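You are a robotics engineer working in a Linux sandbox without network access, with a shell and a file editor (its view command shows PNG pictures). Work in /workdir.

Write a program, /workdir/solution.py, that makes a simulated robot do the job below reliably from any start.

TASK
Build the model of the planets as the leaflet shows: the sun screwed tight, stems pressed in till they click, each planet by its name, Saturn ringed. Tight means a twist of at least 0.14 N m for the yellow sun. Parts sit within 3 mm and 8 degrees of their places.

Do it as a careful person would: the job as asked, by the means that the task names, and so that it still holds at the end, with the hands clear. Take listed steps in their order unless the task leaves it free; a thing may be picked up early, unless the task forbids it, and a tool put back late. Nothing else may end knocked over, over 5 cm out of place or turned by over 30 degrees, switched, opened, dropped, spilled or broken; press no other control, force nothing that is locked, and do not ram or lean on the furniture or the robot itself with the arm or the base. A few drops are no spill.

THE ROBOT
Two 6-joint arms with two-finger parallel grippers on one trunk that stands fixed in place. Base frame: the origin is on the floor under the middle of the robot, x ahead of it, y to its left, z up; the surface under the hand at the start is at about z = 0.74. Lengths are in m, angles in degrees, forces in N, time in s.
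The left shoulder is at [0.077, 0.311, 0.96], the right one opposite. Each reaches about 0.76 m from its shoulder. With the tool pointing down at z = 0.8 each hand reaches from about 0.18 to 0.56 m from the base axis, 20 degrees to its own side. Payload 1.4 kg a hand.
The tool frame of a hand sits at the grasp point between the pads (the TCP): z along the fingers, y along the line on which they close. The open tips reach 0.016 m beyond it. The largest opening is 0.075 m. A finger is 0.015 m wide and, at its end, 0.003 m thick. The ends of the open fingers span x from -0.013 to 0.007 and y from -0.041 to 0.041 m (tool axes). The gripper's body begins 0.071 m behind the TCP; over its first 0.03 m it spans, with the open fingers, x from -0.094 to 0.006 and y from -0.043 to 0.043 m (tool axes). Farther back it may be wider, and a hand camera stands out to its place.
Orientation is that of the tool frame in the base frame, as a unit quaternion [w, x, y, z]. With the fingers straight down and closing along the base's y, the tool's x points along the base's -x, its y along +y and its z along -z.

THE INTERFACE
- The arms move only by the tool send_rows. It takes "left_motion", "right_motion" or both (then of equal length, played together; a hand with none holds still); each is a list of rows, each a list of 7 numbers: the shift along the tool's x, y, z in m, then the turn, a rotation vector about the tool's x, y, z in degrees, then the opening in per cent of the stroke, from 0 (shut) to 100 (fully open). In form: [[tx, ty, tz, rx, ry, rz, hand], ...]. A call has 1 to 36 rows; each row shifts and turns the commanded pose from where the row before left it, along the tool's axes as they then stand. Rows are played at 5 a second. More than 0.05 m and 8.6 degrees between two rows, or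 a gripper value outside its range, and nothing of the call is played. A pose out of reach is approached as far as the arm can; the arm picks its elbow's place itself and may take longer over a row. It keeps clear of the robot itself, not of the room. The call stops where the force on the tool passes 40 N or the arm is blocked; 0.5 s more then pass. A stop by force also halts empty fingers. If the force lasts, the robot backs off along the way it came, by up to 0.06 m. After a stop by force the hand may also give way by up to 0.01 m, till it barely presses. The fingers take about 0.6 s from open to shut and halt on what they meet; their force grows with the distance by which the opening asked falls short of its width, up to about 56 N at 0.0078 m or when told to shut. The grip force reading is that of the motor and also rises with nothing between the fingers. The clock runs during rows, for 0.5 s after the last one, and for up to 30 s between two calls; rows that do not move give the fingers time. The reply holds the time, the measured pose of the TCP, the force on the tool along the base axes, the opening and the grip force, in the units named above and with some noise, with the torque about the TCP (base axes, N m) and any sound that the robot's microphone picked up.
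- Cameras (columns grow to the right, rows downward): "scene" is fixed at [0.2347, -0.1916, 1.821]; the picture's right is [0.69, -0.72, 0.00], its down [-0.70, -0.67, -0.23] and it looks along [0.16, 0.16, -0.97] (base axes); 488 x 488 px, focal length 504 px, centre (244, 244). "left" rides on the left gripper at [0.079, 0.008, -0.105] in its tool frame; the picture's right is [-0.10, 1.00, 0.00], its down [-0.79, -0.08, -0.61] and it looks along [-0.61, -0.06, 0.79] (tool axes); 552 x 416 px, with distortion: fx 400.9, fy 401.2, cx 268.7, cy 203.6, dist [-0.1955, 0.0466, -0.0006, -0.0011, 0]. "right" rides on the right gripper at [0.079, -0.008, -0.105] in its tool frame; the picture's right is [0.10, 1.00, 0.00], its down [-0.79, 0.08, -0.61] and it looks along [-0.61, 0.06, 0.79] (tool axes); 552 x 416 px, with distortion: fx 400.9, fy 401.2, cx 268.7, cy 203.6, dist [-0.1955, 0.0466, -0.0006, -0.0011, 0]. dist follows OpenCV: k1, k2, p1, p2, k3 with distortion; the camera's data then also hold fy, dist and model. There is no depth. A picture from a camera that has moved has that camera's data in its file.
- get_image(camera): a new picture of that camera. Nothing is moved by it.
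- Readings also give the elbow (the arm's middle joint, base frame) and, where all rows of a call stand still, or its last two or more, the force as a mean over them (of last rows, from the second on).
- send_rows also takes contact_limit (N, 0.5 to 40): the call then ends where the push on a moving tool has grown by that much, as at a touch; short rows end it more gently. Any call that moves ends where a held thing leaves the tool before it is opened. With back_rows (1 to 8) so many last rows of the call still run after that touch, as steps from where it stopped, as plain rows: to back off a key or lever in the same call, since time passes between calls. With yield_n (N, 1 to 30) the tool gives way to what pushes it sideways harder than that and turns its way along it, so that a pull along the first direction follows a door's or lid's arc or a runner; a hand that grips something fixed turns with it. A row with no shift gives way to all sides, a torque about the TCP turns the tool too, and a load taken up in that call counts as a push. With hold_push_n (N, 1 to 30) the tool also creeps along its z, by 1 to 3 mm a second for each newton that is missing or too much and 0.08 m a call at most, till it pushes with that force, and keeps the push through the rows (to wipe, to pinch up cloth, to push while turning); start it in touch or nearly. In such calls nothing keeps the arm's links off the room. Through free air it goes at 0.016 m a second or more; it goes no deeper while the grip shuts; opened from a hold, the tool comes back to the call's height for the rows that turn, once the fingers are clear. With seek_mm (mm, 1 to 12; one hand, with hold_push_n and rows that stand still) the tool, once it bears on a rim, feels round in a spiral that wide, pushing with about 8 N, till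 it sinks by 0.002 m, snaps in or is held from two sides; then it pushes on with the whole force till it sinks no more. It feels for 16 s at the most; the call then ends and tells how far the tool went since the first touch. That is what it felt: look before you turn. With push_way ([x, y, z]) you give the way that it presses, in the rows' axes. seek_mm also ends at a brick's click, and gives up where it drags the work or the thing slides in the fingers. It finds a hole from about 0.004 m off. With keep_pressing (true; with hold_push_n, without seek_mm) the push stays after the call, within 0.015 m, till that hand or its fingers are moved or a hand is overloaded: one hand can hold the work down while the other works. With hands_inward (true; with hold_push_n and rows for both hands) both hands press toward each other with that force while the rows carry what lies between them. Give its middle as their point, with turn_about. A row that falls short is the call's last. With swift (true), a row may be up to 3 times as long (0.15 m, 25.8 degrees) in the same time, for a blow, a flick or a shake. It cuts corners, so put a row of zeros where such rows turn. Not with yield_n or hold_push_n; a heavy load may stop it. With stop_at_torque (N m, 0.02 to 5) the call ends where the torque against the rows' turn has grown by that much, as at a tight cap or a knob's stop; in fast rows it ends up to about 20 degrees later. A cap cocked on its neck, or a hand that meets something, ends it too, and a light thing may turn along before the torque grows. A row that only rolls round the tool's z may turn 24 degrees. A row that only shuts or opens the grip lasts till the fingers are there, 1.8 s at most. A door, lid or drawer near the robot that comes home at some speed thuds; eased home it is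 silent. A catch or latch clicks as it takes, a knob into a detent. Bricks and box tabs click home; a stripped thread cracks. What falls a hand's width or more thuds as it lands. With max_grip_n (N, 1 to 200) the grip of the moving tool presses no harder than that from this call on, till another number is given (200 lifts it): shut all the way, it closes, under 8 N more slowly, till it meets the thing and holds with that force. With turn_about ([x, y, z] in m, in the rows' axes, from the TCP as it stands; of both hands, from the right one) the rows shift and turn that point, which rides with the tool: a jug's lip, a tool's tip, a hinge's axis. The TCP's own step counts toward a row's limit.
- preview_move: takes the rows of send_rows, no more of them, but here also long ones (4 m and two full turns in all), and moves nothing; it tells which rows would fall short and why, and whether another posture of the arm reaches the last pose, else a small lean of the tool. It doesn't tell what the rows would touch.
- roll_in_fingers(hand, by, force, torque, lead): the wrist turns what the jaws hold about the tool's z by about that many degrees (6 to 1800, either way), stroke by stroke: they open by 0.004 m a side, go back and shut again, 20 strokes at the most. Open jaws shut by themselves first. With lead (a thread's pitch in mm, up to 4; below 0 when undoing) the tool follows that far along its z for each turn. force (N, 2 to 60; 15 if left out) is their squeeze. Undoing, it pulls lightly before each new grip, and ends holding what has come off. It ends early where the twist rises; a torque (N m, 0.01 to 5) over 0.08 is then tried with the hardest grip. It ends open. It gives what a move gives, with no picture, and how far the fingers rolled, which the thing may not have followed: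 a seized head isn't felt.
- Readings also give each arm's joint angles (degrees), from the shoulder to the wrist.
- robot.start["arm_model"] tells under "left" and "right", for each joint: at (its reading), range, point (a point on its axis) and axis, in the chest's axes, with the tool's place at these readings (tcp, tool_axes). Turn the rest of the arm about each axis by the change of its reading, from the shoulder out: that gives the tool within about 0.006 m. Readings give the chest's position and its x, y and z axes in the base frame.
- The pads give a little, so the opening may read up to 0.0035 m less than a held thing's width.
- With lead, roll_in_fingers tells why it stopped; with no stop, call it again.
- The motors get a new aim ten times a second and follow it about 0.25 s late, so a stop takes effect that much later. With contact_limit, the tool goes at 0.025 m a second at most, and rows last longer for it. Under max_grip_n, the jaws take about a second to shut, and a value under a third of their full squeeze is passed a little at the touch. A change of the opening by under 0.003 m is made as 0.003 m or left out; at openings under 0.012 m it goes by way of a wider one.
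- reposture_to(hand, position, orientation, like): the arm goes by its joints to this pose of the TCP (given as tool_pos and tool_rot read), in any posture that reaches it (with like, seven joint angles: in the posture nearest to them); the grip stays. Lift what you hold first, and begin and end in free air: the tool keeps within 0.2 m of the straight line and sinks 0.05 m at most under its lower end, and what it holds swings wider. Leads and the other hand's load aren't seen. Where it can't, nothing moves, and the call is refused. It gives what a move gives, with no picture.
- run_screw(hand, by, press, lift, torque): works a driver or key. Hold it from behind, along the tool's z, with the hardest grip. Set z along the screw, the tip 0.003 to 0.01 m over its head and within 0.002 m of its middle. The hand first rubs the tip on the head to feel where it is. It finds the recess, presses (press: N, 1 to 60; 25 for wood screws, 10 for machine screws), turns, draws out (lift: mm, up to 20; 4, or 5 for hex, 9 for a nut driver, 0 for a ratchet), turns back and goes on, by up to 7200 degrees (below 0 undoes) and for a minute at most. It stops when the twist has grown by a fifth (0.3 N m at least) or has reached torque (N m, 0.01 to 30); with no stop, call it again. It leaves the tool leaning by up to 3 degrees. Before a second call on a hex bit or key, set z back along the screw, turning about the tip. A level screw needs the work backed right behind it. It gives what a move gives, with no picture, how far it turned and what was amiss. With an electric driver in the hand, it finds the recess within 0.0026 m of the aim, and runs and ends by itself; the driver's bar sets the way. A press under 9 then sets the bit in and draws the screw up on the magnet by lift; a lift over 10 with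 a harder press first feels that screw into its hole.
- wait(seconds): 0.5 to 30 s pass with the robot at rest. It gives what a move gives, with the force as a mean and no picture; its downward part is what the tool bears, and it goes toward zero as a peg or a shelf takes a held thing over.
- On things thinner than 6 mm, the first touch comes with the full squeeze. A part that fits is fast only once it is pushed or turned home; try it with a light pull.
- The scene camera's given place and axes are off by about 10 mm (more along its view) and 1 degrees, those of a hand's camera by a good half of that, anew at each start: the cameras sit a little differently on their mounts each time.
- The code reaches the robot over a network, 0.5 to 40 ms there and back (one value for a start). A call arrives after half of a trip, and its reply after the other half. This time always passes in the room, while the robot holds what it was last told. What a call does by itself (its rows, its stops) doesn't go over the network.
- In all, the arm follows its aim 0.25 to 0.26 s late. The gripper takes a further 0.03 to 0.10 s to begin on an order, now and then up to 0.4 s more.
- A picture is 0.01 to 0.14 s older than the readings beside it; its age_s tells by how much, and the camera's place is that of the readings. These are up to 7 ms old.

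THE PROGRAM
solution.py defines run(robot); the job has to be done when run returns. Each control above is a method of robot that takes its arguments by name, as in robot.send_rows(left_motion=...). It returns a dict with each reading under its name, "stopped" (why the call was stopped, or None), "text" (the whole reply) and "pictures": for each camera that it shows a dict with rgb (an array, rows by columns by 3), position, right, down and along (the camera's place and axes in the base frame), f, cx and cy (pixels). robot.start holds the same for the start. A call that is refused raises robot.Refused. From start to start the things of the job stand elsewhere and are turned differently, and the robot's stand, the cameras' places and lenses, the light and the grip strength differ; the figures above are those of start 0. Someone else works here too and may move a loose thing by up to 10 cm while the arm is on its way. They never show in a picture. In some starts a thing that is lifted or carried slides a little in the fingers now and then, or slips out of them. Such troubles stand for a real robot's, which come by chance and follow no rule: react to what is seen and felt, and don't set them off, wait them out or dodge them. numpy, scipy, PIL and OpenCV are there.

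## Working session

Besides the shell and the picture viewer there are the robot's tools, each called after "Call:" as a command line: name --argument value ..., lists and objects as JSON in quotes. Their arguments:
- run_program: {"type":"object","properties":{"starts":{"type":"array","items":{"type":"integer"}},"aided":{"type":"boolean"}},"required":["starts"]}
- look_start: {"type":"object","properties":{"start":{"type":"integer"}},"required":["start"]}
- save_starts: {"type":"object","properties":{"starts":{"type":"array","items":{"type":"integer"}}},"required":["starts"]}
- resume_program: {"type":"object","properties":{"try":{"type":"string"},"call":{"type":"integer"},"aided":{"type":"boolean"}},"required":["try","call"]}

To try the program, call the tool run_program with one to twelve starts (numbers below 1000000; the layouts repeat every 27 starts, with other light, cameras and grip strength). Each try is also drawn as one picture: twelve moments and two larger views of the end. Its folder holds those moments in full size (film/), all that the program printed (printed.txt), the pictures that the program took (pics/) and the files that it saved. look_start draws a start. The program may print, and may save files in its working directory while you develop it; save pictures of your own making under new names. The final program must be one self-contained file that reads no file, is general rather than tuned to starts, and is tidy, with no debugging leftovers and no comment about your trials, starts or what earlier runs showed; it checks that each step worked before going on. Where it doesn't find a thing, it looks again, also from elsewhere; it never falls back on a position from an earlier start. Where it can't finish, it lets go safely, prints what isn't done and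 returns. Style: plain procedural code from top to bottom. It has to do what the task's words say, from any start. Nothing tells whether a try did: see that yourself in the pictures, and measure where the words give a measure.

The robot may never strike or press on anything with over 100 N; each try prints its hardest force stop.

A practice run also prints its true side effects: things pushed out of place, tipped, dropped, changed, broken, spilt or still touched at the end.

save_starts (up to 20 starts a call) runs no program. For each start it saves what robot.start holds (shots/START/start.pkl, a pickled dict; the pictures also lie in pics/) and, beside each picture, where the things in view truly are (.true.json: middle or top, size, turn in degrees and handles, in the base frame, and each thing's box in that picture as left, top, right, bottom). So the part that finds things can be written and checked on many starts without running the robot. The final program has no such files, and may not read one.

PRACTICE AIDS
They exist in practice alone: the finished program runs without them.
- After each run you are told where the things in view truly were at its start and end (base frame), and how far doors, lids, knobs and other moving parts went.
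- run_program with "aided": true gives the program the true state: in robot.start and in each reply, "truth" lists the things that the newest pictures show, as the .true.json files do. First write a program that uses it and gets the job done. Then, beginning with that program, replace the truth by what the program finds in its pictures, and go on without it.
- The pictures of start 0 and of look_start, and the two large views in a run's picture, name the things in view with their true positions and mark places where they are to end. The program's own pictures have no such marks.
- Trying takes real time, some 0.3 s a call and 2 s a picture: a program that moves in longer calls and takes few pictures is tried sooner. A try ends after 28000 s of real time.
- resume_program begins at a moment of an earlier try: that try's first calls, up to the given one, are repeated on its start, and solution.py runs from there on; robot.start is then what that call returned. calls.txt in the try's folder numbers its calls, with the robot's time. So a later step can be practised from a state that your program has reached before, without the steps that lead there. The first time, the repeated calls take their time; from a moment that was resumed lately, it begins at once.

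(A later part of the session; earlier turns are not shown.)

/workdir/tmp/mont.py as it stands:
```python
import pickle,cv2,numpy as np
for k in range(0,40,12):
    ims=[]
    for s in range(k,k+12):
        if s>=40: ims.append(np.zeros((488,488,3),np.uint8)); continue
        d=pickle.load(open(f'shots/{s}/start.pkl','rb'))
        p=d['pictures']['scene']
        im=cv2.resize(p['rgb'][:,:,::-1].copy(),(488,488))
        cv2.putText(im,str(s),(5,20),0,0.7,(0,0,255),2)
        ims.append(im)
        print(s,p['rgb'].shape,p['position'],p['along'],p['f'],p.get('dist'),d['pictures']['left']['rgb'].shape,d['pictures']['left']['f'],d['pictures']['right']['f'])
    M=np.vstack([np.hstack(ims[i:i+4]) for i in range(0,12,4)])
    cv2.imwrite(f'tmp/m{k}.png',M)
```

```bash
cd /workdir/dev; cat m1_base.py
```

```text
"""Build the model of the planets as its leaflet shows.

The hands first calibrate themselves on the printed board, and draw the board into
reach by its post. Then follow the leaflet's steps: the sun, the long stems, the short
stems, the planets of the long stems, Saturn's ring, the planets of the short stems.
Every part is measured in the hand cameras before it is taken, in the fingers, and in
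its place. Lengths are in metres, poses are 4 x 4 matrices in the base frame.
"""
from types import SimpleNamespace

import cv2
import numpy as np
from scipy import ndimage

# ------------------------------------------------------------------ the robot

HANDS = ('left', 'right')
SIDE = {'left': 1, 'right': -1}
STROKE = 0.075
UPPER_ARM, FOREARM, WRIST, ELBOW_BEND = 0.264, 0.2522, 0.0738, 13.76
WRIST_IN_TOOL = np.array([-0.044, 0.0, -0.166])
JOINT_LOW = np.array([-148.0, -88, 18, -88, 2, -118])
JOINT_HIGH = np.array([173.0, 118, 175, 88, 178, 118])
UP = np.array([0.0, 0.0, 1.0])
TABLE = 0.740
TRAVEL_HEIGHT = 0.925

# Spread of an arm's errors: joint zeros, place and lean of its base, link lengths,
# turn and shift of its camera.
ERROR_SPREAD = np.repeat([0.04, 0.008, 0.01, 0.003, 0.008, 0.006], [6, 3, 3, 3, 3, 3])

# -------------------------------------------------------------------- the kit

BOARD_TOP = 0.758
BOARD_HALF = np.array([0.17, 0.08])
POST = np.array([-0.132, 0.0, 0.0])
HOLES = {
    'Mercury': (-0.078, -0.040), 'Venus': (-0.055, 0.045),
    'Earth': (-0.026, -0.040), 'Mars': (0.0, 0.045),
    'Jupiter': (0.040, -0.040), 'Saturn': (0.070, 0.045),
    'Uranus': (0.115, -0.040), 'Neptune': (0.142, 0.045),
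}
HOLE_RIM = 0.00575

S = SimpleNamespace()


class Failed(Exception):
    """A step could not be done."""


# ------------------------------------------------------------------- geometry

def rot(vector):
    return cv2.Rodrigues(np.asarray(vector, float))[0]


def rotvec(matrix):
    axis = np.array([matrix[2, 1] - matrix[1, 2], matrix[0, 2] - matrix[2, 0],
                     matrix[1, 0] - matrix[0, 1]]) / 2
    return axis / max(norm(axis), 1e-12) * np.arctan2(norm(axis), (np.trace(matrix[:3, :3]) - 1) / 2)


def norm(vector):
    return np.linalg.norm(vector, axis=-1)


def unit(vector):
    return vector / np.maximum(norm(vector), 1e-12)[..., None]


def wrap(degrees):
    return (degrees + 180) % 360 - 180


def bearing(vector):
    return np.degrees(np.arctan2(vector[1], vector[0]))


def level(degrees):
    """The horizontal direction with this bearing."""
    angle = np.radians(degrees)
    return np.stack([np.cos(angle), np.sin(angle), 0 * angle], -1)


def pose(matrix, point):
    result = np.eye(4)
    result[:3, :3], result[:3, 3] = matrix, point
    return result


def inverse(frame):
    return pose(frame[:3, :3].T, -frame[:3, :3].T @ frame[:3, 3])


def place(frame, points):
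    return np.asarray(points) @ frame[:3, :3].T + frame[:3, 3]


def shifted(frame, shift):
    return pose(frame[:3, :3], frame[:3, 3] + shift)


def turned(frame, vector, pivot):
    matrix = rot(vector)
    return pose(matrix, pivot - matrix @ pivot) @ frame


def flat_pose(x, y, yaw):
    """The board's frame when it lies at this place."""
    return pose(rot(np.radians(yaw) * UP), [x, y, BOARD_TOP])


def tool_pose(point, heading, tilt, held=(0, 0, 0)):
    """The tool with its point `held` at `point`, its camera looking along `heading`
    and its fingers leaning that way by `tilt`."""
    matrix = rot(np.radians(heading) * UP) @ rot([0, np.pi - np.radians(tilt), 0])
    return pose(matrix, point - matrix @ np.asarray(held))


def heading_of(tool):
    return wrap(bearing(tool[:3, 1]) - 90)


def tilt_of(tool):
    return np.degrees(np.arctan2(-tool[2, 0], -tool[2, 2]))


def solve(residuals, start, spread, scale=np.inf, steps=3):
    """Robust least squares for unknowns that lie within `spread` of zero.
    Returns them, their residuals and their covariance."""
    x = np.array(start, float)
    for _ in range(steps):
        now = residuals(x)
        slope = np.array([(residuals(x + 1e-6 * e) - now) * 1e6 for e in np.eye(len(x))]).T
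        weight = 1 / (1 + (now / scale) ** 2)
        normal = slope.T @ (slope * weight[:, None]) + np.diag(1 / spread ** 2)
        x -= np.linalg.solve(normal, slope.T @ (weight * now) + x / spread ** 2)
    return x, residuals(x), np.linalg.inv(normal)


# ----------------------------------------------------------------- kinematics

def shoulder(hand):
    return np.array([0.06, 0.3 * SIDE[hand], 0.96])


def radial(hand, point):
    return bearing(point - shoulder(hand))


def posture(hand, tool):
    """Joint angles, joint axes and points on these axes; the elbow is straight
    where the pose is out of reach."""
    base, x_axis, z_axis = shoulder(hand), tool[:3, 0], tool[:3, 2]
    wrist = place(tool, WRIST_IN_TOOL)
    yaw = radial(hand, wrist)
    out, across = level(yaw), level(yaw + 90)
    pitch = np.arctan2(z_axis @ out, z_axis[2]) % (2 * np.pi)
    neck = wrist - WRIST * (np.sin(pitch) * out + np.cos(pitch) * UP)
    top = base + 0.02 * out
    span = neck - top
    cosine = (span @ span - UPPER_ARM ** 2 - FOREARM ** 2) / (2 * UPPER_ARM * FOREARM)
    bend = np.arccos(np.clip(cosine, -1, 1))
    lift = np.arctan2(span @ out, span[2]) - np.arctan2(
        FOREARM * np.sin(bend), UPPER_ARM + FOREARM * np.cos(bend))
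    elbow = top + UPPER_ARM * (np.sin(lift) * out + np.cos(lift) * UP)
    pivot = np.cos(pitch) * out - np.sin(pitch) * UP
    swing = np.arcsin(np.clip(z_axis @ across, -1, 1))
    roll = np.arctan2(-pivot @ tool[:3, 1], pivot @ x_axis)
    angles = np.degrees([0, lift, bend, pitch - lift - bend, SIDE[hand] * swing, -SIDE[hand] * roll])
    angles += [-SIDE[hand] * yaw, 0, ELBOW_BEND - 100 * max(cosine - 1, 0), -ELBOW_BEND, 90, 0]
    return angles, (UP, across, across, across, pivot, z_axis), (base, top, elbow, neck, wrist, wrist)


def true_pose(hand, read, errors=None):
    """Where the tool truly is when the motors read this pose."""
    errors = S.errors[hand] if errors is None else errors
    _, axes, points = posture(hand, read)
    links = np.array([unit(points[2] - points[1]), unit(points[3] - points[2]), axes[1]])
    tool = shifted(read, errors[12:15] @ links)
    for joint in range(5, -1, -1):
        tool = turned(tool, errors[joint] * axes[joint], points[joint])
    return shifted(turned(tool, errors[9:12], points[0]), errors[6:9])


def read_pose(hand, tool):
    """What the motors must read for the tool to be truly at this pose."""
    read = tool
    for _ in range(4):
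        read = read @ inverse(true_pose(hand, read)) @ tool
    return read


def joint_room(hand, read):
    """Degrees that are left to the nearest joint limit."""
    angles = posture(hand, read)[0]
    return min((angles - JOINT_LOW).min(), (JOINT_HIGH - angles).min())


def reachable(hand, tool, room=2.0):
    return joint_room(hand, tool) > -25 and joint_room(hand, read_pose(hand, tool)) > room


def camera_mount(hand, errors):
    return S.mount[hand] @ pose(rot(errors[15:18]), errors[18:21])


# --------------------------------------------------------------------- motion

def reading(hand):
    w, *axis = S.reply[hand + '_tool_rot']
    vector = unit(np.array(axis)) * 2 * np.arctan2(norm(np.array(axis)), w)
    return pose(rot(vector), S.reply[hand + '_tool_pos'])


def tool_now(hand):
    return true_pose(hand, reading(hand))


def gap_now(hand):
    return S.reply[hand + '_finger_gap']


def send(hand, rows, **options):
    """Play rows of shifts and turns at the present opening; True if all were played."""
    opening = 100 * S.opening[hand] / STROKE
    rows = [[float(value) for value in row] + [opening] for row in rows]
    for first in range(0, len(rows), 36):
        S.reply = S.robot.send_rows(**{hand + '_motion': rows[first:first + 36]}, **options)
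        S.heard += S.reply['text'].lower()
        if S.reply['stopped']:
            S.command[hand] = reading(hand)
            return False
    return True


def follow(hand, reads, step=0.03, rest=0, **options):
    """Lead the command through these poses of the motors, in steps of at most `step`."""
    rows, last = [], S.command[hand]
    for goal in reads:
        shift, turn = goal[:3, 3] - last[:3, 3], rotvec(last[:3, :3].T @ goal[:3, :3])
        count = 1 + int(max(norm(shift) / step, np.degrees(norm(turn)) / 7))
        for index in range(count):
            axes = last[:3, :3] @ rot(turn * index / count)
            rows.append(np.r_[axes.T @ shift, np.degrees(turn)] / count)
        last = goal
    S.command[hand] = last
    return send(hand, rows + [np.zeros(6)] * rest, **options)


def nudge(hand, shift, step=0.01, **options):
    return follow(hand, [shifted(S.command[hand], np.asarray(shift))], step, **options)


def move(hand, tool, step=0.02, **options):
    """Go straight from where the tool is to this pose."""
    goal, now = read_pose(hand, tool), reading(hand)
    if norm(now[:3, 3] - S.command[hand][:3, 3]) > 0.004:
        S.command[hand] = now
    return follow(hand, [goal], step, **options)


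def settle(hand, tool, within=0.0005, tries=5):
    """Correct for sag and friction till the tool is at this pose."""
    goal = read_pose(hand, tool)
    for _ in range(tries):
        now, command = reading(hand), S.command[hand]
        shift, turn = goal[:3, 3] - now[:3, 3], rotvec(goal[:3, :3] @ now[:3, :3].T)
        if norm(shift) < within and np.degrees(norm(turn)) < 1.0:
            return
        if not follow(hand, [shifted(turned(command, turn, command[:3, 3]), shift)], 0.01):
            return


def swing_path(hand, start, goal):
    """Poses between two, on an arc round the shoulder, so that they stay in reach."""
    def polar(tool):
        yaw = radial(hand, tool[:3, 3])
        return np.array([yaw, norm((tool[:3, 3] - shoulder(hand))[:2]), tool[2, 3],
                         wrap(heading_of(tool) - yaw), tilt_of(tool)])
    first, last = polar(start), polar(goal)
    count = 1 + int(np.max(np.abs(last - first) / [3.2, 0.028, 0.028, 4.5, 5]))
    path = []
    for yaw, radius, height, roll, tilt in np.linspace(first, last, count + 1)[1:-1]:
        point = shoulder(hand) + radius * level(yaw)
        path.append(tool_pose(np.r_[point[:2], height], yaw + roll, tilt))
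    return path + [goal]


def raised(hand, tool, height):
    """This pose at the given height or over it, drawn in as far as the reach asks."""
    tool = shifted(tool, max(height - tool[2, 3], 0) * UP)
    inward = -level(radial(hand, tool[:3, 3]))
    for back in np.arange(0, 0.15, 0.005):
        if reachable(hand, shifted(tool, back * inward), 0.5):
            return shifted(tool, back * inward)
    return tool


def travel(hand, tool, height=TRAVEL_HEIGHT):
    """Go up, over everything, and down to this pose."""
    if norm(reading(hand)[:3, 3] - S.command[hand][:3, 3]) > 0.004:
        S.command[hand] = reading(hand)
    path = [raised(hand, tool_now(hand), height)]
    path += swing_path(hand, path[0], raised(hand, tool, height)) + [tool]
    if not follow(hand, [read_pose(hand, stop) for stop in path], 0.04, rest=1):
        raise Failed(f'the {hand} arm was stopped on its way: {S.reply["stopped"]}')
    settle(hand, tool, 0.005, 2)


def grip(hand, opening, force=200):
    S.opening[hand] = float(np.clip(opening, 0, STROKE))
    send(hand, [np.zeros(6)] * 2, max_grip_n=force)


def park(hand):
    travel(hand, tool_pose(np.array([0.27, 0.42 * SIDE[hand], 0.95]), 0, 5))
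```

```bash
cd /workdir/dev; cat m2_board.py m8_begin.py harness.py x_survey.py
```

```text
# ------------------------------------------------------------------- pictures

def look(hand):
    """A new picture with its lens, and the camera's and the tool's true poses."""
    picture = S.robot.get_image(camera=hand)['pictures'][hand]
    rgb = cv2.GaussianBlur(picture['rgb'].astype(np.float32), (0, 0), 0.6)
    view = SimpleNamespace(
        hand=hand, rgb=rgb, read=reading(hand), gap=gap_now(hand),
        focal=np.array([picture['f'], picture.get('fy', picture['f'])]),
        centre=np.array([picture['cx'], picture['cy']]) - 0.5,
        dist=np.array(picture.get('dist', np.zeros(5)), float),
        bright=rgb @ np.float32([0.3, 0.5, 0.2]),
        blue=(rgb[..., 2] - rgb[..., 0]) / (rgb[..., 2] + rgb[..., 0] + 20))
    return aim(view)


def aim(view):
    view.tool = true_pose(view.hand, view.read)
    view.camera = view.tool @ camera_mount(view.hand, S.errors[view.hand])
    return view


def project(view, points, camera=None):
    local = place(inverse(view.camera if camera is None else camera), points)
    x, y = np.moveaxis(np.clip(local[..., :2] / np.maximum(local[..., 2:], 1e-4), -3, 3), -1, 0)
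    k1, k2, p1, p2, k3 = view.dist
    r2 = x * x + y * y
    gain = 1 + r2 * (k1 + r2 * (k2 + r2 * k3))
    return np.stack([x * gain + 2 * p1 * x * y + p2 * (r2 + 2 * x * x),
                     y * gain + 2 * p2 * x * y + p1 * (r2 + 2 * y * y)], -1) * view.focal + view.centre


def in_picture(view, pixels, border=4):
    return np.all((pixels > border) & (pixels < np.array(view.bright.shape[::-1]) - 1 - border), -1)


def sample(image, pixels):
    grid = np.float32(pixels).reshape(-1, 2)
    count = len(grid)
    grid = np.pad(grid, ((0, 256 - count % 256), (0, 0))).reshape(-1, 256, 2)
    values = cv2.remap(image, grid, None, cv2.INTER_LINEAR, borderMode=cv2.BORDER_REPLICATE)
    return values.reshape((-1,) + image.shape[2:])[:count].reshape(pixels.shape[:-1] + image.shape[2:])


def viewpoint(target, heading, tilt, distance):
    """The tool pose from which the camera sees `target` this far away, just off the fingertips."""
    ahead = np.array([0.079, 0, -0.105]) + distance * unit(np.array([-0.5, 0, 0.866]))
    return tool_pose(np.asarray(target), heading, tilt, ahead)


def outline_pixels(view, points, tangents):
    """Pixels of an anticlockwise outline, with its outward normals in the picture."""
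    pixels = project(view, points)
    along = unit(project(view, points + 1e-4 * tangents) - pixels)
    return pixels, np.stack([-along[..., 1], along[..., 0]], -1)


def profiles(image, pixels, normals, reach):
    """The image along each normal, in half pixels, averaged over three lines."""
    offsets = np.arange(-reach - 5, reach + 5.1, 0.5)
    lines = pixels[:, None] + normals[:, None] * offsets[:, None]
    sideways = (normals[:, ::-1] * [1, -1])[:, None]
    return sum(sample(image, lines + k * sideways) for k in (-1, 0, 1)) / 3, offsets


def best_peaks(response, allowed, offsets, reach, least):
    """Offset of the best peak on each profile, and whether there is one."""
    before, after = np.roll(response, 1, 1), np.roll(response, -1, 1)
    peak = allowed & (response >= before) & (response > after) & (response > least)
    peak &= np.abs(offsets) <= reach
    worth = peak * np.sqrt(np.abs(response)) * np.exp(-0.5 * (offsets / reach) ** 2)
    at = np.arange(len(response)), worth.argmax(1)
    bend = np.minimum(before[at] + after[at] - 2 * response[at], -1e-6)
    return offsets[at[1]] + 0.25 * np.clip((before[at] - after[at]) / bend, -2, 2), peak[at]


def fit_outline(view, outline, detect, spread, reaches, start=None):
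    """Draw a model's outline onto the edges in the picture. Returns the model's
    unknowns, their covariance and, for each outline point, whether it lies on an edge."""
    x = np.zeros(len(spread)) if start is None else start
    for reach in reaches:
        pixels, normals = outline_pixels(view, *outline(x))
        offsets, found = detect(x, pixels, normals, reach)
        found &= in_picture(view, pixels)
        edges = pixels + normals * offsets[:, None]

        def misses(x):
            return ((project(view, outline(x)[0]) - edges) * normals).sum(1)[found] / 0.7
        x, miss, covariance = solve(misses, x, spread, reach / 3.5, 2)
    agrees = found.copy()
    agrees[found] = np.abs(miss) < 1.3
    return x, covariance, agrees


# ------------------------------------------------------------------ the board

ORBIT, RIM, FAR_EDGE, NEAR_EDGE = range(4)


def hole(name):
    return np.r_[HOLES[name], 0.0]


def board_lines(eye):
    """Points, tangents and kinds of the board's orbits, free rims and edges."""
    parts = []
    for name in HOLES:
        radius = norm(hole(name) - POST)
        y = np.linspace(-0.063, 0.063, 36)
        y = y[(np.abs(y - 0.0255) > 0.006) & (y > -0.053) & (np.abs(y - hole(name)[1]) > 0.008)]
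        angles = np.degrees(np.arcsin(y / radius))
        parts.append((POST + radius * level(angles), level(angles + 90), ORBIT))
        if name not in S.stems:
            angles = np.arange(15, 360, 30)
            parts.append((hole(name) + HOLE_RIM * level(angles), level(angles + 90), RIM))
    for side in range(4):
        out, along = level(90 * side), level(90 * side + 90)
        distance, half = BOARD_HALF[side % 2], BOARD_HALF[1 - side % 2]
        steps = np.arange(0.008 - half, half - 0.004, 0.008)[:, None]
        parts.append((distance * out + steps * along, along + 0 * steps,
                      NEAR_EDGE if eye @ out > distance else FAR_EDGE))
    return (np.vstack([part[0] for part in parts]), np.vstack([part[1] for part in parts]),
            np.concatenate([np.full(len(part[0]), part[2]) for part in parts]))


def track_board(view, guess, spread, reaches=(8, 6, 4, 3, 2)):
    """The board's pose as this view shows it, from a near guess; None if it doesn't fit."""
    points, tangents, kinds = board_lines(place(inverse(guess), view.camera[:3, 3]))
    kind = kinds[:, None]

    def moved(x):
        return shifted(turned(guess, x[:3], view.tool[:3, 3]), x[3:])

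    def outline(x):
        frame = moved(x)
        return place(frame, points), tangents @ frame[:3, :3].T

    def detect(x, pixels, normals, reach):
        bright, offsets = profiles(view.bright, pixels, normals, reach)
        blue = profiles(view.blue, pixels, normals, reach)[0]
        slope = ndimage.gaussian_filter1d(bright, 1.6, axis=1, order=1)
        ridge = -4 * ndimage.gaussian_filter1d(bright, 2.0, axis=1, order=2)
        inner, outer = np.roll(blue, 8, 1), np.roll(blue, -8, 1)
        allowed = np.select(
            [kind == ORBIT, kind == RIM, kind == FAR_EDGE],
            [(inner > 0.12) & (outer > 0.12), (outer > 0.12) & (np.roll(blue, 3, 1) < 0),
             (inner > 0.12) & (outer < -0.06)], (inner > 0.12) & (np.roll(blue, -3, 1) > 0.12))
        response = np.select([kind == ORBIT, kind == FAR_EDGE], [ridge, slope], -slope)
        return best_peaks(response, allowed, offsets, reach, 1.2)

    x, _, agrees = fit_outline(view, outline, detect, spread, reaches)
    pixels, normals = outline_pixels(view, *outline(x))
    open_blue = np.minimum(*[sample(view.blue, pixels + k * normals) for k in (-4, 4)]) > 0.12
    orbits = (kinds == ORBIT) & open_blue & in_picture(view, pixels)
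    if orbits.sum() < 25 or agrees[orbits].mean() < 0.75 or agrees[kinds != ORBIT].sum() < 15:
        return None
    return moved(x)


def board_pattern(cell):
    """The board from above: where it is blue, and where it is printed on."""
    steps = np.arange(-round(0.2 / cell), round(0.2 / cell) + 1) * cell
    x, y = np.meshgrid(steps, steps)
    beyond = np.maximum(np.abs(x) - BOARD_HALF[0], np.abs(y) - BOARD_HALF[1])
    ink = np.zeros(x.shape)
    for hx, hy in HOLES.values():
        orbit = np.abs(np.hypot(x - POST[0], y) - np.hypot(hx - POST[0], hy)) < cell / 2
        label = (np.abs(x - hx) < 0.019) & (np.abs(y - hy + 0.02) < 0.004)
        ink = np.max([ink, 0.5 * orbit * (x > POST[0]), 0.7 * label,
                      np.hypot(x - hx, y - hy) < HOLE_RIM], 0)
    ink = ndimage.gaussian_filter(ink, 0.002 / cell) - ndimage.gaussian_filter(ink, 0.009 / cell)
    return np.float32(np.where(beyond < 0, 1, -1.0 * (beyond < 0.02))), np.float32(ink * (beyond < 0))


def match_board(view, camera, middle, reach, yaws, cell):
    """The flat pose near `middle` at which the board's pattern best matches the picture."""
    cover = cv2.morphologyEx(np.uint8(view.blue > 0.12), cv2.MORPH_CLOSE, np.ones((13, 13))) > 0
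    red = view.rgb[..., 0]
    ink = np.clip((red - cv2.medianBlur(np.uint8(red), 21)) / 60, 0, 1) * cover
    patterns, margin = board_pattern(cell), round(reach / cell)
    size = len(patterns[0])
    steps = (np.arange(size + 2 * margin) - size // 2 - margin) * cell
    x, y = np.meshgrid(middle[0] + steps, middle[1] + steps)
    pixels = project(view, np.stack([x, y, BOARD_TOP + 0 * x], -1), camera)
    maps = [sample(np.float32(image), pixels) * in_picture(view, pixels, 0)
            for image in (1.0 * cover - (view.blue < -0.1) * ~cover, 25 * cv2.blur(ink, (3, 3)))]
    best = None
    for yaw in yaws:
        turn = cv2.getRotationMatrix2D((size // 2, size // 2), -float(yaw), 1)
        scores = sum(cv2.matchTemplate(image, cv2.warpAffine(pattern, turn, (size, size)), cv2.TM_CCORR)
                     for image, pattern in zip(maps, patterns))
        _, score, _, at = cv2.minMaxLoc(scores)
        if best is None or score > best[0]:
            best = score, *(middle[:2] + (np.array(at) - margin) * cell), yaw
    return best[1:]


def search_board(view, calibrated=True):
    """The board's pose, wherever it lies in this view; None if it isn't seen."""
    spread = np.repeat([0.01, 0.005] if calibrated else [0.05, 0.02], 3)
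    leans = [0 * UP] + list(np.outer([0.012 if calibrated else 0.06], level(np.arange(0, 360, 60))).reshape(-1, 3))
    eye, ray = view.camera[:3, 3], view.camera[:3, 2]
    middle = eye + ray * min((BOARD_TOP - eye[2]) / min(ray[2], -0.1), 0.35)
    for lean in leans:
        camera = turned(view.camera, lean, view.tool[:3, 3])
        x, y, yaw = match_board(view, camera, middle, 0.24, np.arange(0, 360, 4), 0.004)
        for flip in (0, 180):
            near = match_board(view, camera, np.array([x, y]), 0.04, yaw + flip + np.arange(-6, 6.1, 1.5), 0.002)
            board = track_board(view, view.camera @ inverse(camera) @ flat_pose(*near), spread,
                                (12, 10, 8, 6, 4, 3, 2))
            if board is not None:
                return board
    return None


def flattened(board):
    return flat_pose(*board[:2, 3], bearing(board[:3, 0]))


def see_board(view):
    """Bring the board's pose up to date from this view; False if it doesn't show it."""
    board = track_board(view, flattened(S.board), np.array([0.006, 0.006, 0.01, 0.003, 0.003, 0.002]))
    if board is None:
        board = search_board(view)
    if board is not None:
        S.board = board
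    return board is not None


def board_views(hand, target, shots):
    """Views of a place on the board from those headings, tilts and distances that are in reach."""
    for roll, tilt, distance in shots:
        heading = radial(hand, target) + roll
        for closer in np.arange(0, 0.2, 0.02):
            tool = viewpoint(target - closer * level(heading - roll), heading, tilt, distance)
            tool = shifted(tool, max(S.clear_height - tool[2, 3], 0) * UP)
            if reachable(hand, tool, 4) and place(tool, [0.089, 0, -0.119])[0] > 0.17:
                travel(hand, tool, min(tool[2, 3], TRAVEL_HEIGHT))
                yield look(hand)
                break


def find_board(hand):
    """Look over the board again, from farther off and from several places if need be."""
    here = S.board[:3, 3]
    for target in [here] + [here + 0.12 * level(angle) for angle in (0, 90, 270, 180)]:
        for view in board_views(hand, target, [(0, 0, 0.3), (40, 5, 0.32)]):
            if see_board(view):
                return view
    raise Failed('the board was not found')


# ---------------------------------------------------------------- calibration

def fingertip(view, side):
    return np.array([0.005, side * (view.gap / 2 + 0.0012), 0.016])


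def fingertip_pixels(views):
    """Where the open fingertips are in these views: they stay dark whatever lies behind."""
    lightest = np.max([view.bright / np.median(view.bright[:110]).clip(110) for view in views], 0)
    tips = []
    for side in (-1, 1):
        view = views[0]
        tip, root = project(view, place(view.tool, fingertip(view, side) - [[0, 0, 0], [0, 0, 0.01]]))
        down = unit(root - tip)
        across = np.array([down[1], -down[0]])
        u, v = np.meshgrid(np.arange(-70, 70, 0.25), np.arange(-60, 80, 0.25))
        patch = sample(lightest, tip + u[..., None] * across + v[..., None] * down)
        dark = patch < cv2.threshold(np.uint8(np.clip(patch, 0, 1) * 255), 0, 1, cv2.THRESH_OTSU)[0] / 255
        labels = ndimage.label(ndimage.binary_opening(dark, np.ones((9, 9))))[0]
        finger = labels == np.bincount(labels[-1], minlength=2)[1:].argmax() + 1
        top = finger.any(1).argmax()
        if top == 0 or not 16 < finger[top + 16].sum() < 70:
            return None
        tips.append(tip + u[0, finger[top + 16]].mean() * across + v[top, 0] * down)
    return np.array(tips)


def fit_errors():
    """The arms' errors and the board's places that best explain all sightings of it."""
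    count = len(ERROR_SPREAD)
    guesses = {epoch: flattened(view.camera @ seen) for view, seen, epoch in S.sightings}

    def board_at(x, epoch):
        offset = x[2 * count + 3 * list(guesses).index(epoch):][:3]
        return guesses[epoch] @ pose(rot(offset[2] * UP), np.r_[offset[:2], 0])

    def misses(x):
        errors = dict(zip(HANDS, x[:2 * count].reshape(2, count)))
        result = []
        for view, seen, epoch in S.sightings:
            camera = true_pose(view.hand, view.read, errors[view.hand]) @ camera_mount(view.hand, errors[view.hand])
            miss = inverse(camera) @ board_at(x, epoch) @ inverse(seen)
            result += [rotvec(miss) / 0.003, (place(miss, 0.16 * UP) - 0.16 * UP) / 0.0008]
        for hand, (view, pixels) in S.fingertips.items():
            tips = np.array([fingertip(view, side) for side in (-1, 1)])
            result.append((project(view, tips, camera_mount(hand, errors[hand])) - pixels).ravel() / 0.5)
        return np.concatenate(result)

    spread = np.r_[ERROR_SPREAD, ERROR_SPREAD, np.full(3 * len(guesses), 0.2)]
    x = np.r_[S.errors['left'], S.errors['right'], np.zeros(3 * len(guesses))]
    x = solve(misses, x, spread, steps=1)[0]
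    x = solve(misses, x, spread, 3, 2)[0]
    S.errors = dict(zip(HANDS, x[:2 * count].reshape(2, count)))
    S.board = board_at(x, S.sightings[-1][2])
    for view in S.views:
        aim(view)


def sight_board(view):
    """Add this view of the board to the calibration, if it shows the board."""
    S.views.append(view)
    known = sum(old.hand == view.hand for old, _, _ in S.sightings)
    board = None
    if known:
        board = track_board(view, S.board, np.repeat([0.02, 0.008], 3), (12, 10, 8, 6, 4, 3, 2))
    if board is None:
        board = search_board(view, known > 3)
    if board is None:
        return False
    if known and (norm((board - S.board)[:2, 3]) > 0.02 or norm(rotvec(inverse(board) @ S.board)) > 0.08):
        S.epoch += 1
    S.sightings.append((view, inverse(view.camera) @ board, S.epoch))
    if known < 4:
        fit_errors()
    return True


def calibrate(hand):
    """Find the board with this hand's camera and learn the arm's errors from views of it."""
    side = SIDE[hand]
    views = [look(hand)]
    places = [S.board[:3, 3]] + [np.array([x, y, BOARD_TOP]) for x in (0.46, 0.32) for y in (0.0, 0.16, -0.16)]
    if not any(sight_board(view) for target in places
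               for view in board_views(hand, target, [(0, 0, 0.33), (30 * side, 5, 0.3)])):
        raise Failed('the board was not found')
    S.epoch += 1
    shots = [(-45, 20, 0.3), (-90, 0, 0.26), (-40, -8, 0.24), (0, 28, 0.27),
             (40, 15, 0.32), (85, 0, 0.25), (20, 0, 0.23)]
    for attempt in range(3):
        for view in board_views(hand, S.board[:3, 3] - 0.04 * attempt * level(0), shots):
            sight_board(view)
        pixels = fingertip_pixels(views + [view for view in S.views if view.hand == hand])
        if pixels is not None and sum(view.hand == hand for view, _, _ in S.sightings) > 5:
            S.fingertips[hand] = views[0], pixels
            fit_errors()
            return
    raise Failed(f'the {hand} hand could not be calibrated')


# -------------------------------------------------------------------- the job

def begin(robot):
    S.robot, S.reply, S.heard = robot, robot.start, ''
    S.command = {hand: reading(hand) for hand in HANDS}
    S.opening = {hand: STROKE for hand in HANDS}
    S.errors = {hand: np.zeros(len(ERROR_SPREAD)) for hand in HANDS}
    S.mount = {}
    for hand in HANDS:
        picture = robot.start['pictures'][hand]
        u, _, v = np.linalg.svd(np.array([picture['right'], picture['down'], picture['along']]).T)
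        S.mount[hand] = inverse(reading(hand)) @ pose(u @ v, picture['position'])
    S.views, S.sightings, S.fingertips, S.epoch = [], [], {}, 0
    S.board = flat_pose(0.46, 0.07, 0)
    S.clear_height = 0.865
    S.stems = {}


import pickle as _pk, time as _tm
np.set_printoptions(precision=4, suppress=True, linewidth=200)
_look = look
_N = [0]
def look(hand):
    import sys
    v = _look(hand); _N[0] += 1; v.n = _N[0]
    f = sys._getframe(1); who = []
    while f and len(who) < 3 and f.f_code.co_name != 'run': who.append(f.f_code.co_name); f = f.f_back
    v.who = '<'.join(who)
    d = {k: x for k, x in vars(v).items() if k not in ('rgb', 'bright', 'blue')}
    d['rgb8'] = _RAW[0]; d['board'] = S.board; d['stems'] = dict(S.stems); d['t'] = S.reply['t']; d['truth'] = _RAW[1]; d['call'] = _CALLS[0]
    d['extra'] = {k: getattr(S, k) for k in ('parts', 'held', 'gain') if hasattr(S, k)}
    _pk.dump(d, open(f'v{v.n:03d}.pkl', 'wb'))
    return v
_RAW = [None, None]; _CALLS = [0]
class _Rob:
    def __init__(s, r): s.r = r; s.start = r.start; s.Refused = r.Refused
    def __getattr__(s, k):
        f = getattr(s.r, k)
        def g(**a):
            o = f(**a); _CALLS[0] += 1
            if k == 'get_image': _RAW[0] = o['pictures'][a['camera']]['rgb']
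            _RAW[1] = o.get('truth', _RAW[1])
            return o
        return g
def checkpoint(name):
    d = {k: x for k, x in vars(S).items() if k not in ('robot',)}
    d['views'] = []; d['sightings'] = []; d['fingertips'] = {}; d['reply'] = {k: x for k, x in S.reply.items() if k != 'pictures'}; d['heard'] = ''
    _pk.dump((d, _CALLS[0], _N[0]), open(f'ck_{name}.pkl', 'wb')); print('checkpoint', name, 'call', _CALLS[0], 't', S.reply['t'])
def restore(robot, path):
    d, c, n = _pk.load(open(path, 'rb')); vars(S).update(d); S.robot = robot; _CALLS[0] = c; _N[0] = n
def run(robot):
    begin(_Rob(robot));t0=_tm.time()
    for hand in HANDS:
        calibrate(hand)
        e=S.errors[hand];print(hand,len(S.sightings),len(S.views),np.degrees(e[:6]).round(1),(e[6:9]*1e3).round(1),(e[18:]*1e3).round(1),S.board[:3,3],round(bearing(S.board[:3,0]),1),round(_tm.time()-t0))
        s=SIDE[hand];y0=S.board[1,3]+0.29*s
        for x,dy,hd,tilt,d in ((0.30,-0.1,0,0,0.3),(0.33,0.05,0,0,0.3),(0.46,0,0,0,0.3),(0.58,0,0,10,0.3),(0.6,0,-30*s,15,0.27),(0.5,0,40*s,5,0.27)):
            tool=viewpoint([x,y0+dy*s,0.75],hd,tilt,d);tool=shifted(tool,max(0.875-tool[2,3],0)*UP)
            if reachable(hand,tool): travel(hand,tool,0.88);look(hand)
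            else: print('skip',x)
        park(hand)
    checkpoint('cal')
```

```bash
cd /workdir; ls runs; ls runs/009_start3 runs/009_start3/pics | head -80; cat runs/009_start3/printed.txt; cat dev/mont.py; ls shots/3 shots/3/pics; cat shots/3/pics/000_scene.true.json | head -60
```

```text
003_start1
004_start0
005_start0
006_start0
007_start12
007_start13
007_start3
007_start8
008_start12
009_start14
009_start3
runs/009_start3:
calls.txt
ck_cal.pkl
film
film.png
pics
printed.txt
solution.py
v001.pkl
v002.pkl
v003.pkl
v004.pkl
v005.pkl
v006.pkl
v007.pkl
v008.pkl
v009.pkl
v010.pkl
v011.pkl
v012.pkl
v013.pkl
v014.pkl
v015.pkl
v016.pkl
v017.pkl
v018.pkl
v019.pkl
v020.pkl
v021.pkl
v022.pkl
v023.pkl
v024.pkl
v025.pkl
v026.pkl
v027.pkl
v028.pkl
v029.pkl
v030.pkl

runs/009_start3/pics:
000_left.json
000_left.png
000_right.json
000_right.png
000_scene.json
000_scene.png
001_left.json
001_left.png
004_left.json
004_left.png
006_left.json
006_left.png
009_left.json
009_left.png
011_left.json
011_left.png
014_left.json
014_left.png
016_left.json
016_left.png
019_left.json
019_left.png
021_left.json
021_left.png
024_left.json
024_left.png
026_left.json
026_left.png
029_left.json
029_left.png
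031_left.json
031_left.png
033_left.json
033_left.png
036_left.json
036_left.png
038_right.json
038_right.png
041_right.json
041_right.png
left 8 8 [-0.  -0.3 -0.1 -2.4 -0.2  1.9] [ 0.  -0.  -5.6] [ 6.2 -0.9  4.8] [0.5274 0.0858 0.758 ] -83.9 40
right 16 16 [-1.6 -0.5  1.   1.7 -0.   2.5] [ 3.7  0.1 -4.5] [-1.9 -5.1  0.3] [0.5197 0.0716 0.758 ] -85.7 109
checkpoint cal call 63 t 115.4
import sys,cv2,numpy as np
# usage: mont.py out cols scale rot files...
out,cols,sc,rot=sys.argv[1],int(sys.argv[2]),float(sys.argv[3]),int(sys.argv[4])
ims=[]
for f in sys.argv[5:]:
    im=cv2.imread(f)
    if rot: im=im[::-1,::-1].copy()
    im=cv2.resize(im,(int(552*sc),int(416*sc)),interpolation=cv2.INTER_CUBIC if sc>1 else cv2.INTER_AREA)
    cv2.putText(im,f.split('/')[-1][:-4],(3,14),0,0.45,(0,0,255),1)
    ims.append(im)
while len(ims)%cols: ims.append(np.zeros_like(ims[0]))
cv2.imwrite(out,np.vstack([np.hstack(ims[i:i+cols]) for i in range(0,len(ims),cols)]))
shots/3:
pics
start.pkl

shots/3/pics:
000_left.json
000_left.png
000_left.true.json
000_right.json
000_right.png
000_right.true.json
000_scene.json
000_scene.png
000_scene.true.json
{"time_s": 0.0, "things": [{"name": "planet board", "centre": [0.515, 0.083, 0.77], "size": [0.34, 0.16, 0.061], "yaw": -84.0, "tilt": 0, "foot_top_z": [0.74, 0.801], "box": [167, 260, 335, 343]}, {"name": "grey planet", "centre": [0.513, -0.276, 0.754], "size": [0.019, 0.019, 0.017], "yaw": -89.0, "tilt": 0, "foot_top_z": [0.745, 0.762], "box": [349, 371, 364, 386]}, {"name": "cream planet", "centre": [0.447, -0.197, 0.757], "size": [0.025, 0.025, 0.023], "yaw": -89.0, "tilt": 0, "foot_top_z": [0.745, 0.768], "box": [273, 353, 291, 371]}, {"name": "blue planet", "centre": [0.581, -0.274, 0.757], "size": [0.026, 0.026, 0.024], "yaw": -89.0, "tilt":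 0, "foot_top_z": [0.745, 0.769], "box": [388, 355, 408, 375]}, {"name": "red planet", "centre": [0.512, -0.196, 0.755], "size": [0.021, 0.021, 0.019], "yaw": -89.0, "tilt": 0, "foot_top_z": [0.745, 0.764], "box": [314, 347, 329, 362]}, {"name": "orange planet", "centre": [0.652, -0.193, 0.766], "size": [0.044, 0.044, 0.043], "yaw": -89.0, "tilt": 0, "foot_top_z": [0.745, 0.788], "box": [384, 316, 414, 345]}, {"name": "planet ring", "centre": [0.632, 0.41, 0.755], "size": [0.058, 0.058, 0.004], "yaw": -90.0, "tilt": 0, "foot_top_z": [0.753, 0.757], "box": [222, 252, 236, 259]}, {"name": "beige planet", "centre": [0.653, -0.273, 0.762], "size": [0.042, 0.042, 0.035], "yaw": -89.0, "tilt": 0, "foot_top_z": [0.745, 0.78], "box": [423, 339, 454, 365]}, {"name": "teal planet", "centre": [0.448, -0.277, 0.76], "size": [0.031, 0.031, 0.03], "yaw": -89.0, "tilt": 0, "foot_top_z": [0.745, 0.775], "box": [302, 371, 327, 397]}, {"name": "purple planet", "centre": [0.58, -0.194, 0.759], "size": [0.03, 0.03, 0.029], "yaw": -89.0, "tilt": 0, "foot_top_z": [0.745, 0.774], "box": [350, 333, 371, 353]}, {"name": "short silver stem", "centre": [0.391, 0.317, 0.749], "size": [0.012, 0.012, 0.048], "yaw": 156.0, "tilt": 103, "foot_top_z": [0.738, 0.761], "box": [135, 275, 155, 282]}, {"name": "long gold stem", "centre": [0.435, 0.4, 0.786], "size": [0.012, 0.012, 0.078], "yaw": -90.0, "tilt": 0, "foot_top_z": [0.747, 0.825], "box": [150, 235, 157, 265]}, {"name": "short silver stem", "centre": [0.48, 0.33, 0.771], "size": [0.012, 0.012, 0.048], "yaw": -90.0, "tilt": 0, "foot_top_z": [0.747, 0.795], "box": [179, 252, 185, 270]}, {"name": "long gold stem", "centre": [0.48, 0.4, 0.786], "size": [0.012, 0.012, 0.078], "yaw": -90.0, "tilt": 0, "foot_top_z": [0.747, 0.825], "box": [169, 234, 175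, 263]}, {"name": "short silver stem", "centre": [0.525, 0.33, 0.771], "size": [0.012, 0.012, 0.048], "yaw": -90.0, "tilt": 0, "foot_top_z": [0.747, 0.795], "box": [198, 250, 204, 267]}, {"name": "long gold stem", "centre": [0.525, 0.4, 0.786], "size": [0.012, 0.012, 0.078], "yaw": -90.0, "tilt": 0, "foot_top_z": [0.747, 0.825], "box": [188, 232, 193, 261]}]}
```

```bash
cd /workdir; cat > dev/vm.py <<'EOF'
import sys,cv2,pickle,numpy as np
# usage: vm.py out cols scale run n1 n2 ...   (montage of pickled views, turned upright)
out,cols,sc,run=sys.argv[1],int(sys.argv[2]),float(sys.argv[3]),sys.argv[4]
ims=[]
for n in sys.argv[5:]:
    if ':' in n: run,n=n.split(':')
    d=pickle.load(open(f'/workdir/runs/{run}/v{int(n):03d}.pkl','rb'))
    im=d['rgb8'][::-1,::-1,::-1].copy()
    im=cv2.resize(im,(int(552*sc),int(416*sc)),interpolation=cv2.INTER_CUBIC if sc>1 else cv2.INTER_AREA)
    cv2.putText(im,f"{n} {d['hand'][0]} {d['who'][:40]}",(3,14),0,0.45,(0,0,255),1)
    ims.append(im)
while len(ims)%cols: ims.append(np.zeros_like(ims[0]))
cv2.imwrite(out,np.vstack([np.hstack(ims[i:i+cols]) for i in range(0,len(ims),cols)]))
EOF
python3 dev/vm.py tmp/a.png 3 1 009_start3 10 11 12 13 14 15; python3 dev/vm.py tmp/b.png 3 1 009_start3 25 26 27 28 29 30
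```

```text
(no output)
```

View /workdir/tmp/a.png

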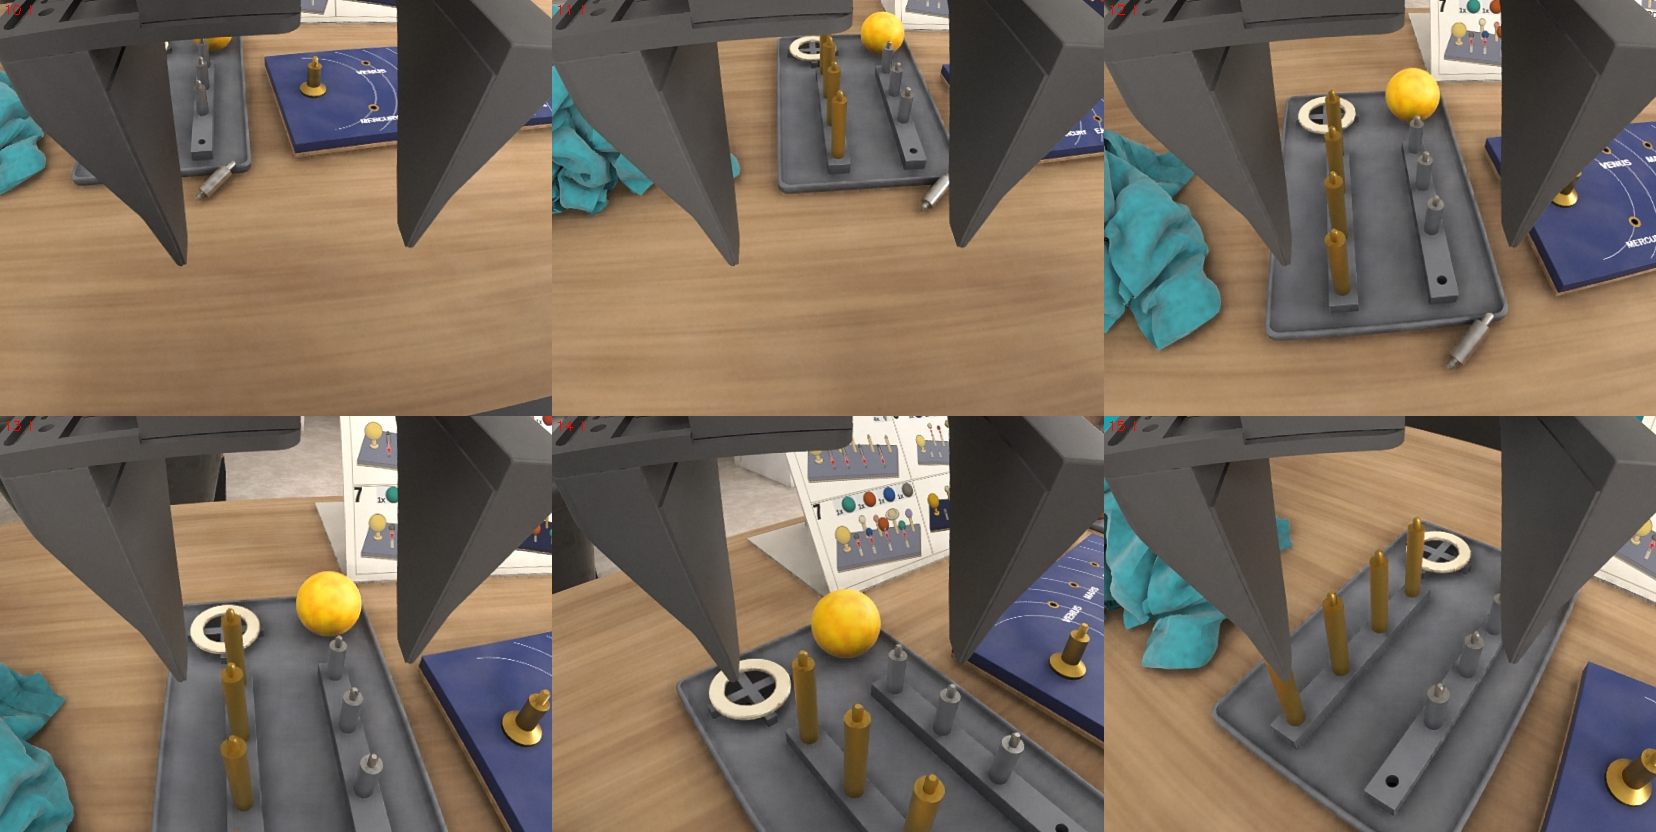

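View /workdir/tmp/b.png

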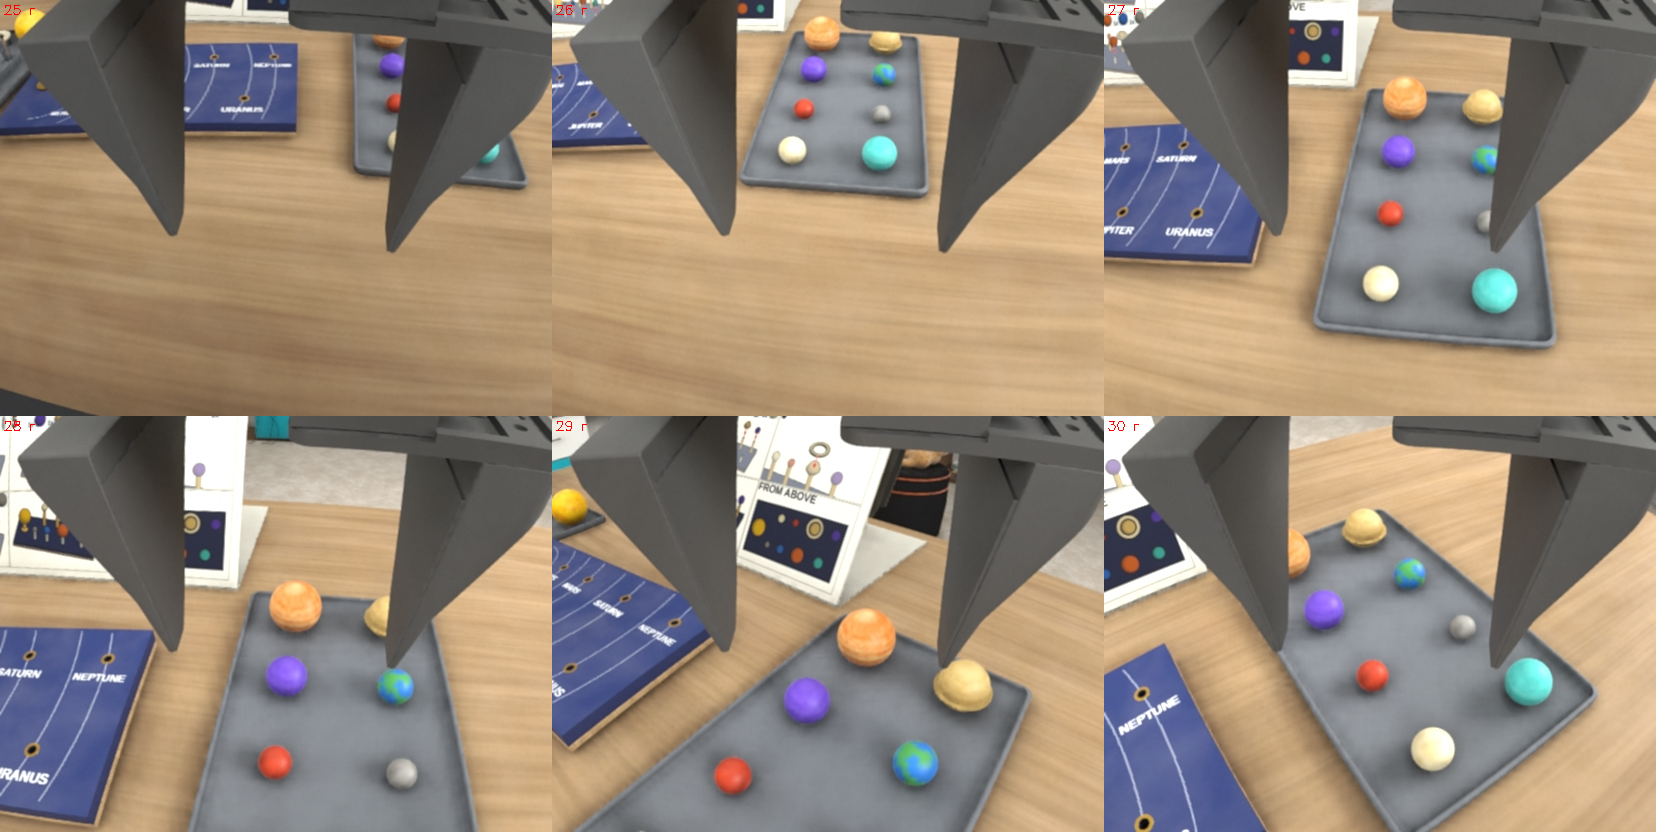

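```bash
cd /workdir; python3 - <<'EOF'
import json,glob,collections
for s in range(40):
    th={}
    for f in glob.glob(f'shots/{s}/pics/*.true.json'):
        for t in json.load(open(f))['things']: th[(t['name'],tuple(t['centre']))]=t
    out=[(t['name'][:5],t['centre'],t['tilt'],t['yaw']) for t in th.values() if t['tilt']>0]
    if s<27: print(s,out,[ (t['centre'][:2],t['yaw']) for t in th.values() if t['name']=='planet board'])
EOF
python3 dev/mont.py tmp/a.png 6 0.5 1 $(for s in $(seq 0 17); do echo shots/$s/pics/000_left.png shots/$s/pics/000_right.png; done)
```

```text
0 [('short', [0.358, 0.221, 0.746], 90, 57.0)] [([0.437, 0.004], -168.0)]
1 [('short', [0.347, 0.221, 0.746], 90, -128.0)] [([0.465, -0.035], 137.0)]
2 [('short', [0.346, 0.383, 0.746], 90, 96.0)] [([0.457, 0.165], -19.0)]
3 [('short', [0.391, 0.317, 0.749], 103, 156.0)] [([0.515, 0.083], -84.0)]
4 [('short', [0.329, 0.355, 0.746], 90, 180.0)] [([0.51, 0.087], -94.0)]
5 [('short', [0.435, 0.346, 0.751], 90, 94.0)] [([0.518, 0.134], -116.0)]
6 [] [([0.516, 0.033], -64.0)]
7 [('short', [0.283, 0.321, 0.746], 90, -36.0)] [([0.493, 0.069], -89.0)]
8 [('short', [0.408, 0.268, 0.746], 90, -65.0)] [([0.462, 0.083], -21.0)]
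9 [('short', [0.239, 0.317, 0.746], 90, -136.0)] [([0.485, 0.111], -150.0)]
10 [('short', [0.288, 0.414, 0.746], 90, 173.0)] [([0.443, 0.191], 21.0)]
11 [('short', [0.356, 0.245, 0.746], 90, 169.0)] [([0.48, 0.01], -159.0)]
12 [('short', [0.24, 0.297, 0.746], 90, 119.0)] [([0.439, 0.068], 163.0)]
13 [] [([0.441, -0.134], 26.0)]
14 [('short', [0.417, 0.374, 0.746], 90, -5.0)] [([0.481, 0.121], -10.0)]
15 [('short', [0.358, 0.415, 0.746], 90, -155.0)] [([0.451, 0.116], -165.0)]
16 [('short', [0.438, 0.371, 0.751], 90, 120.0)] [([0.48, 0.123], 165.0)]
17 [('short', [0.314, 0.292, 0.746], 90, 72.0)] [([0.468, 0.049], -161.0)]
18 [('short', [0.273, 0.283, 0.746], 90, 141.0)] [([0.535, 0.032], -90.0)]
19 [('short', [0.291, 0.3, 0.746], 90, -12.0)] [([0.492, 0.139], -173.0)]
20 [('short', [0.397, 0.361, 0.746], 90, -79.0)] [([0.453, 0.096], -1.0)]
21 [('short', [0.361, 0.284, 0.746], 90, 149.0)] [([0.458, 0.071], 159.0)]
22 [('short', [0.345, 0.451, 0.746], 90, 87.0)] [([0.486, 0.172], 92.0)]
23 [('short', [0.27, 0.26, 0.746], 90, -130.0)] [([0.472, 0.03], -176.0)]
24 [('short', [0.32, 0.294, 0.746], 90, 93.0)] [([0.501, 0.068], -94.0)]
25 [('short', [0.316, 0.293, 0.746], 90, 170.0)] [([0.49, 0.123], -176.0)]
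26 [('short', [0.403, 0.375, 0.746], 90, 124.0)] [([0.446, 0.193], 151.0)]
```

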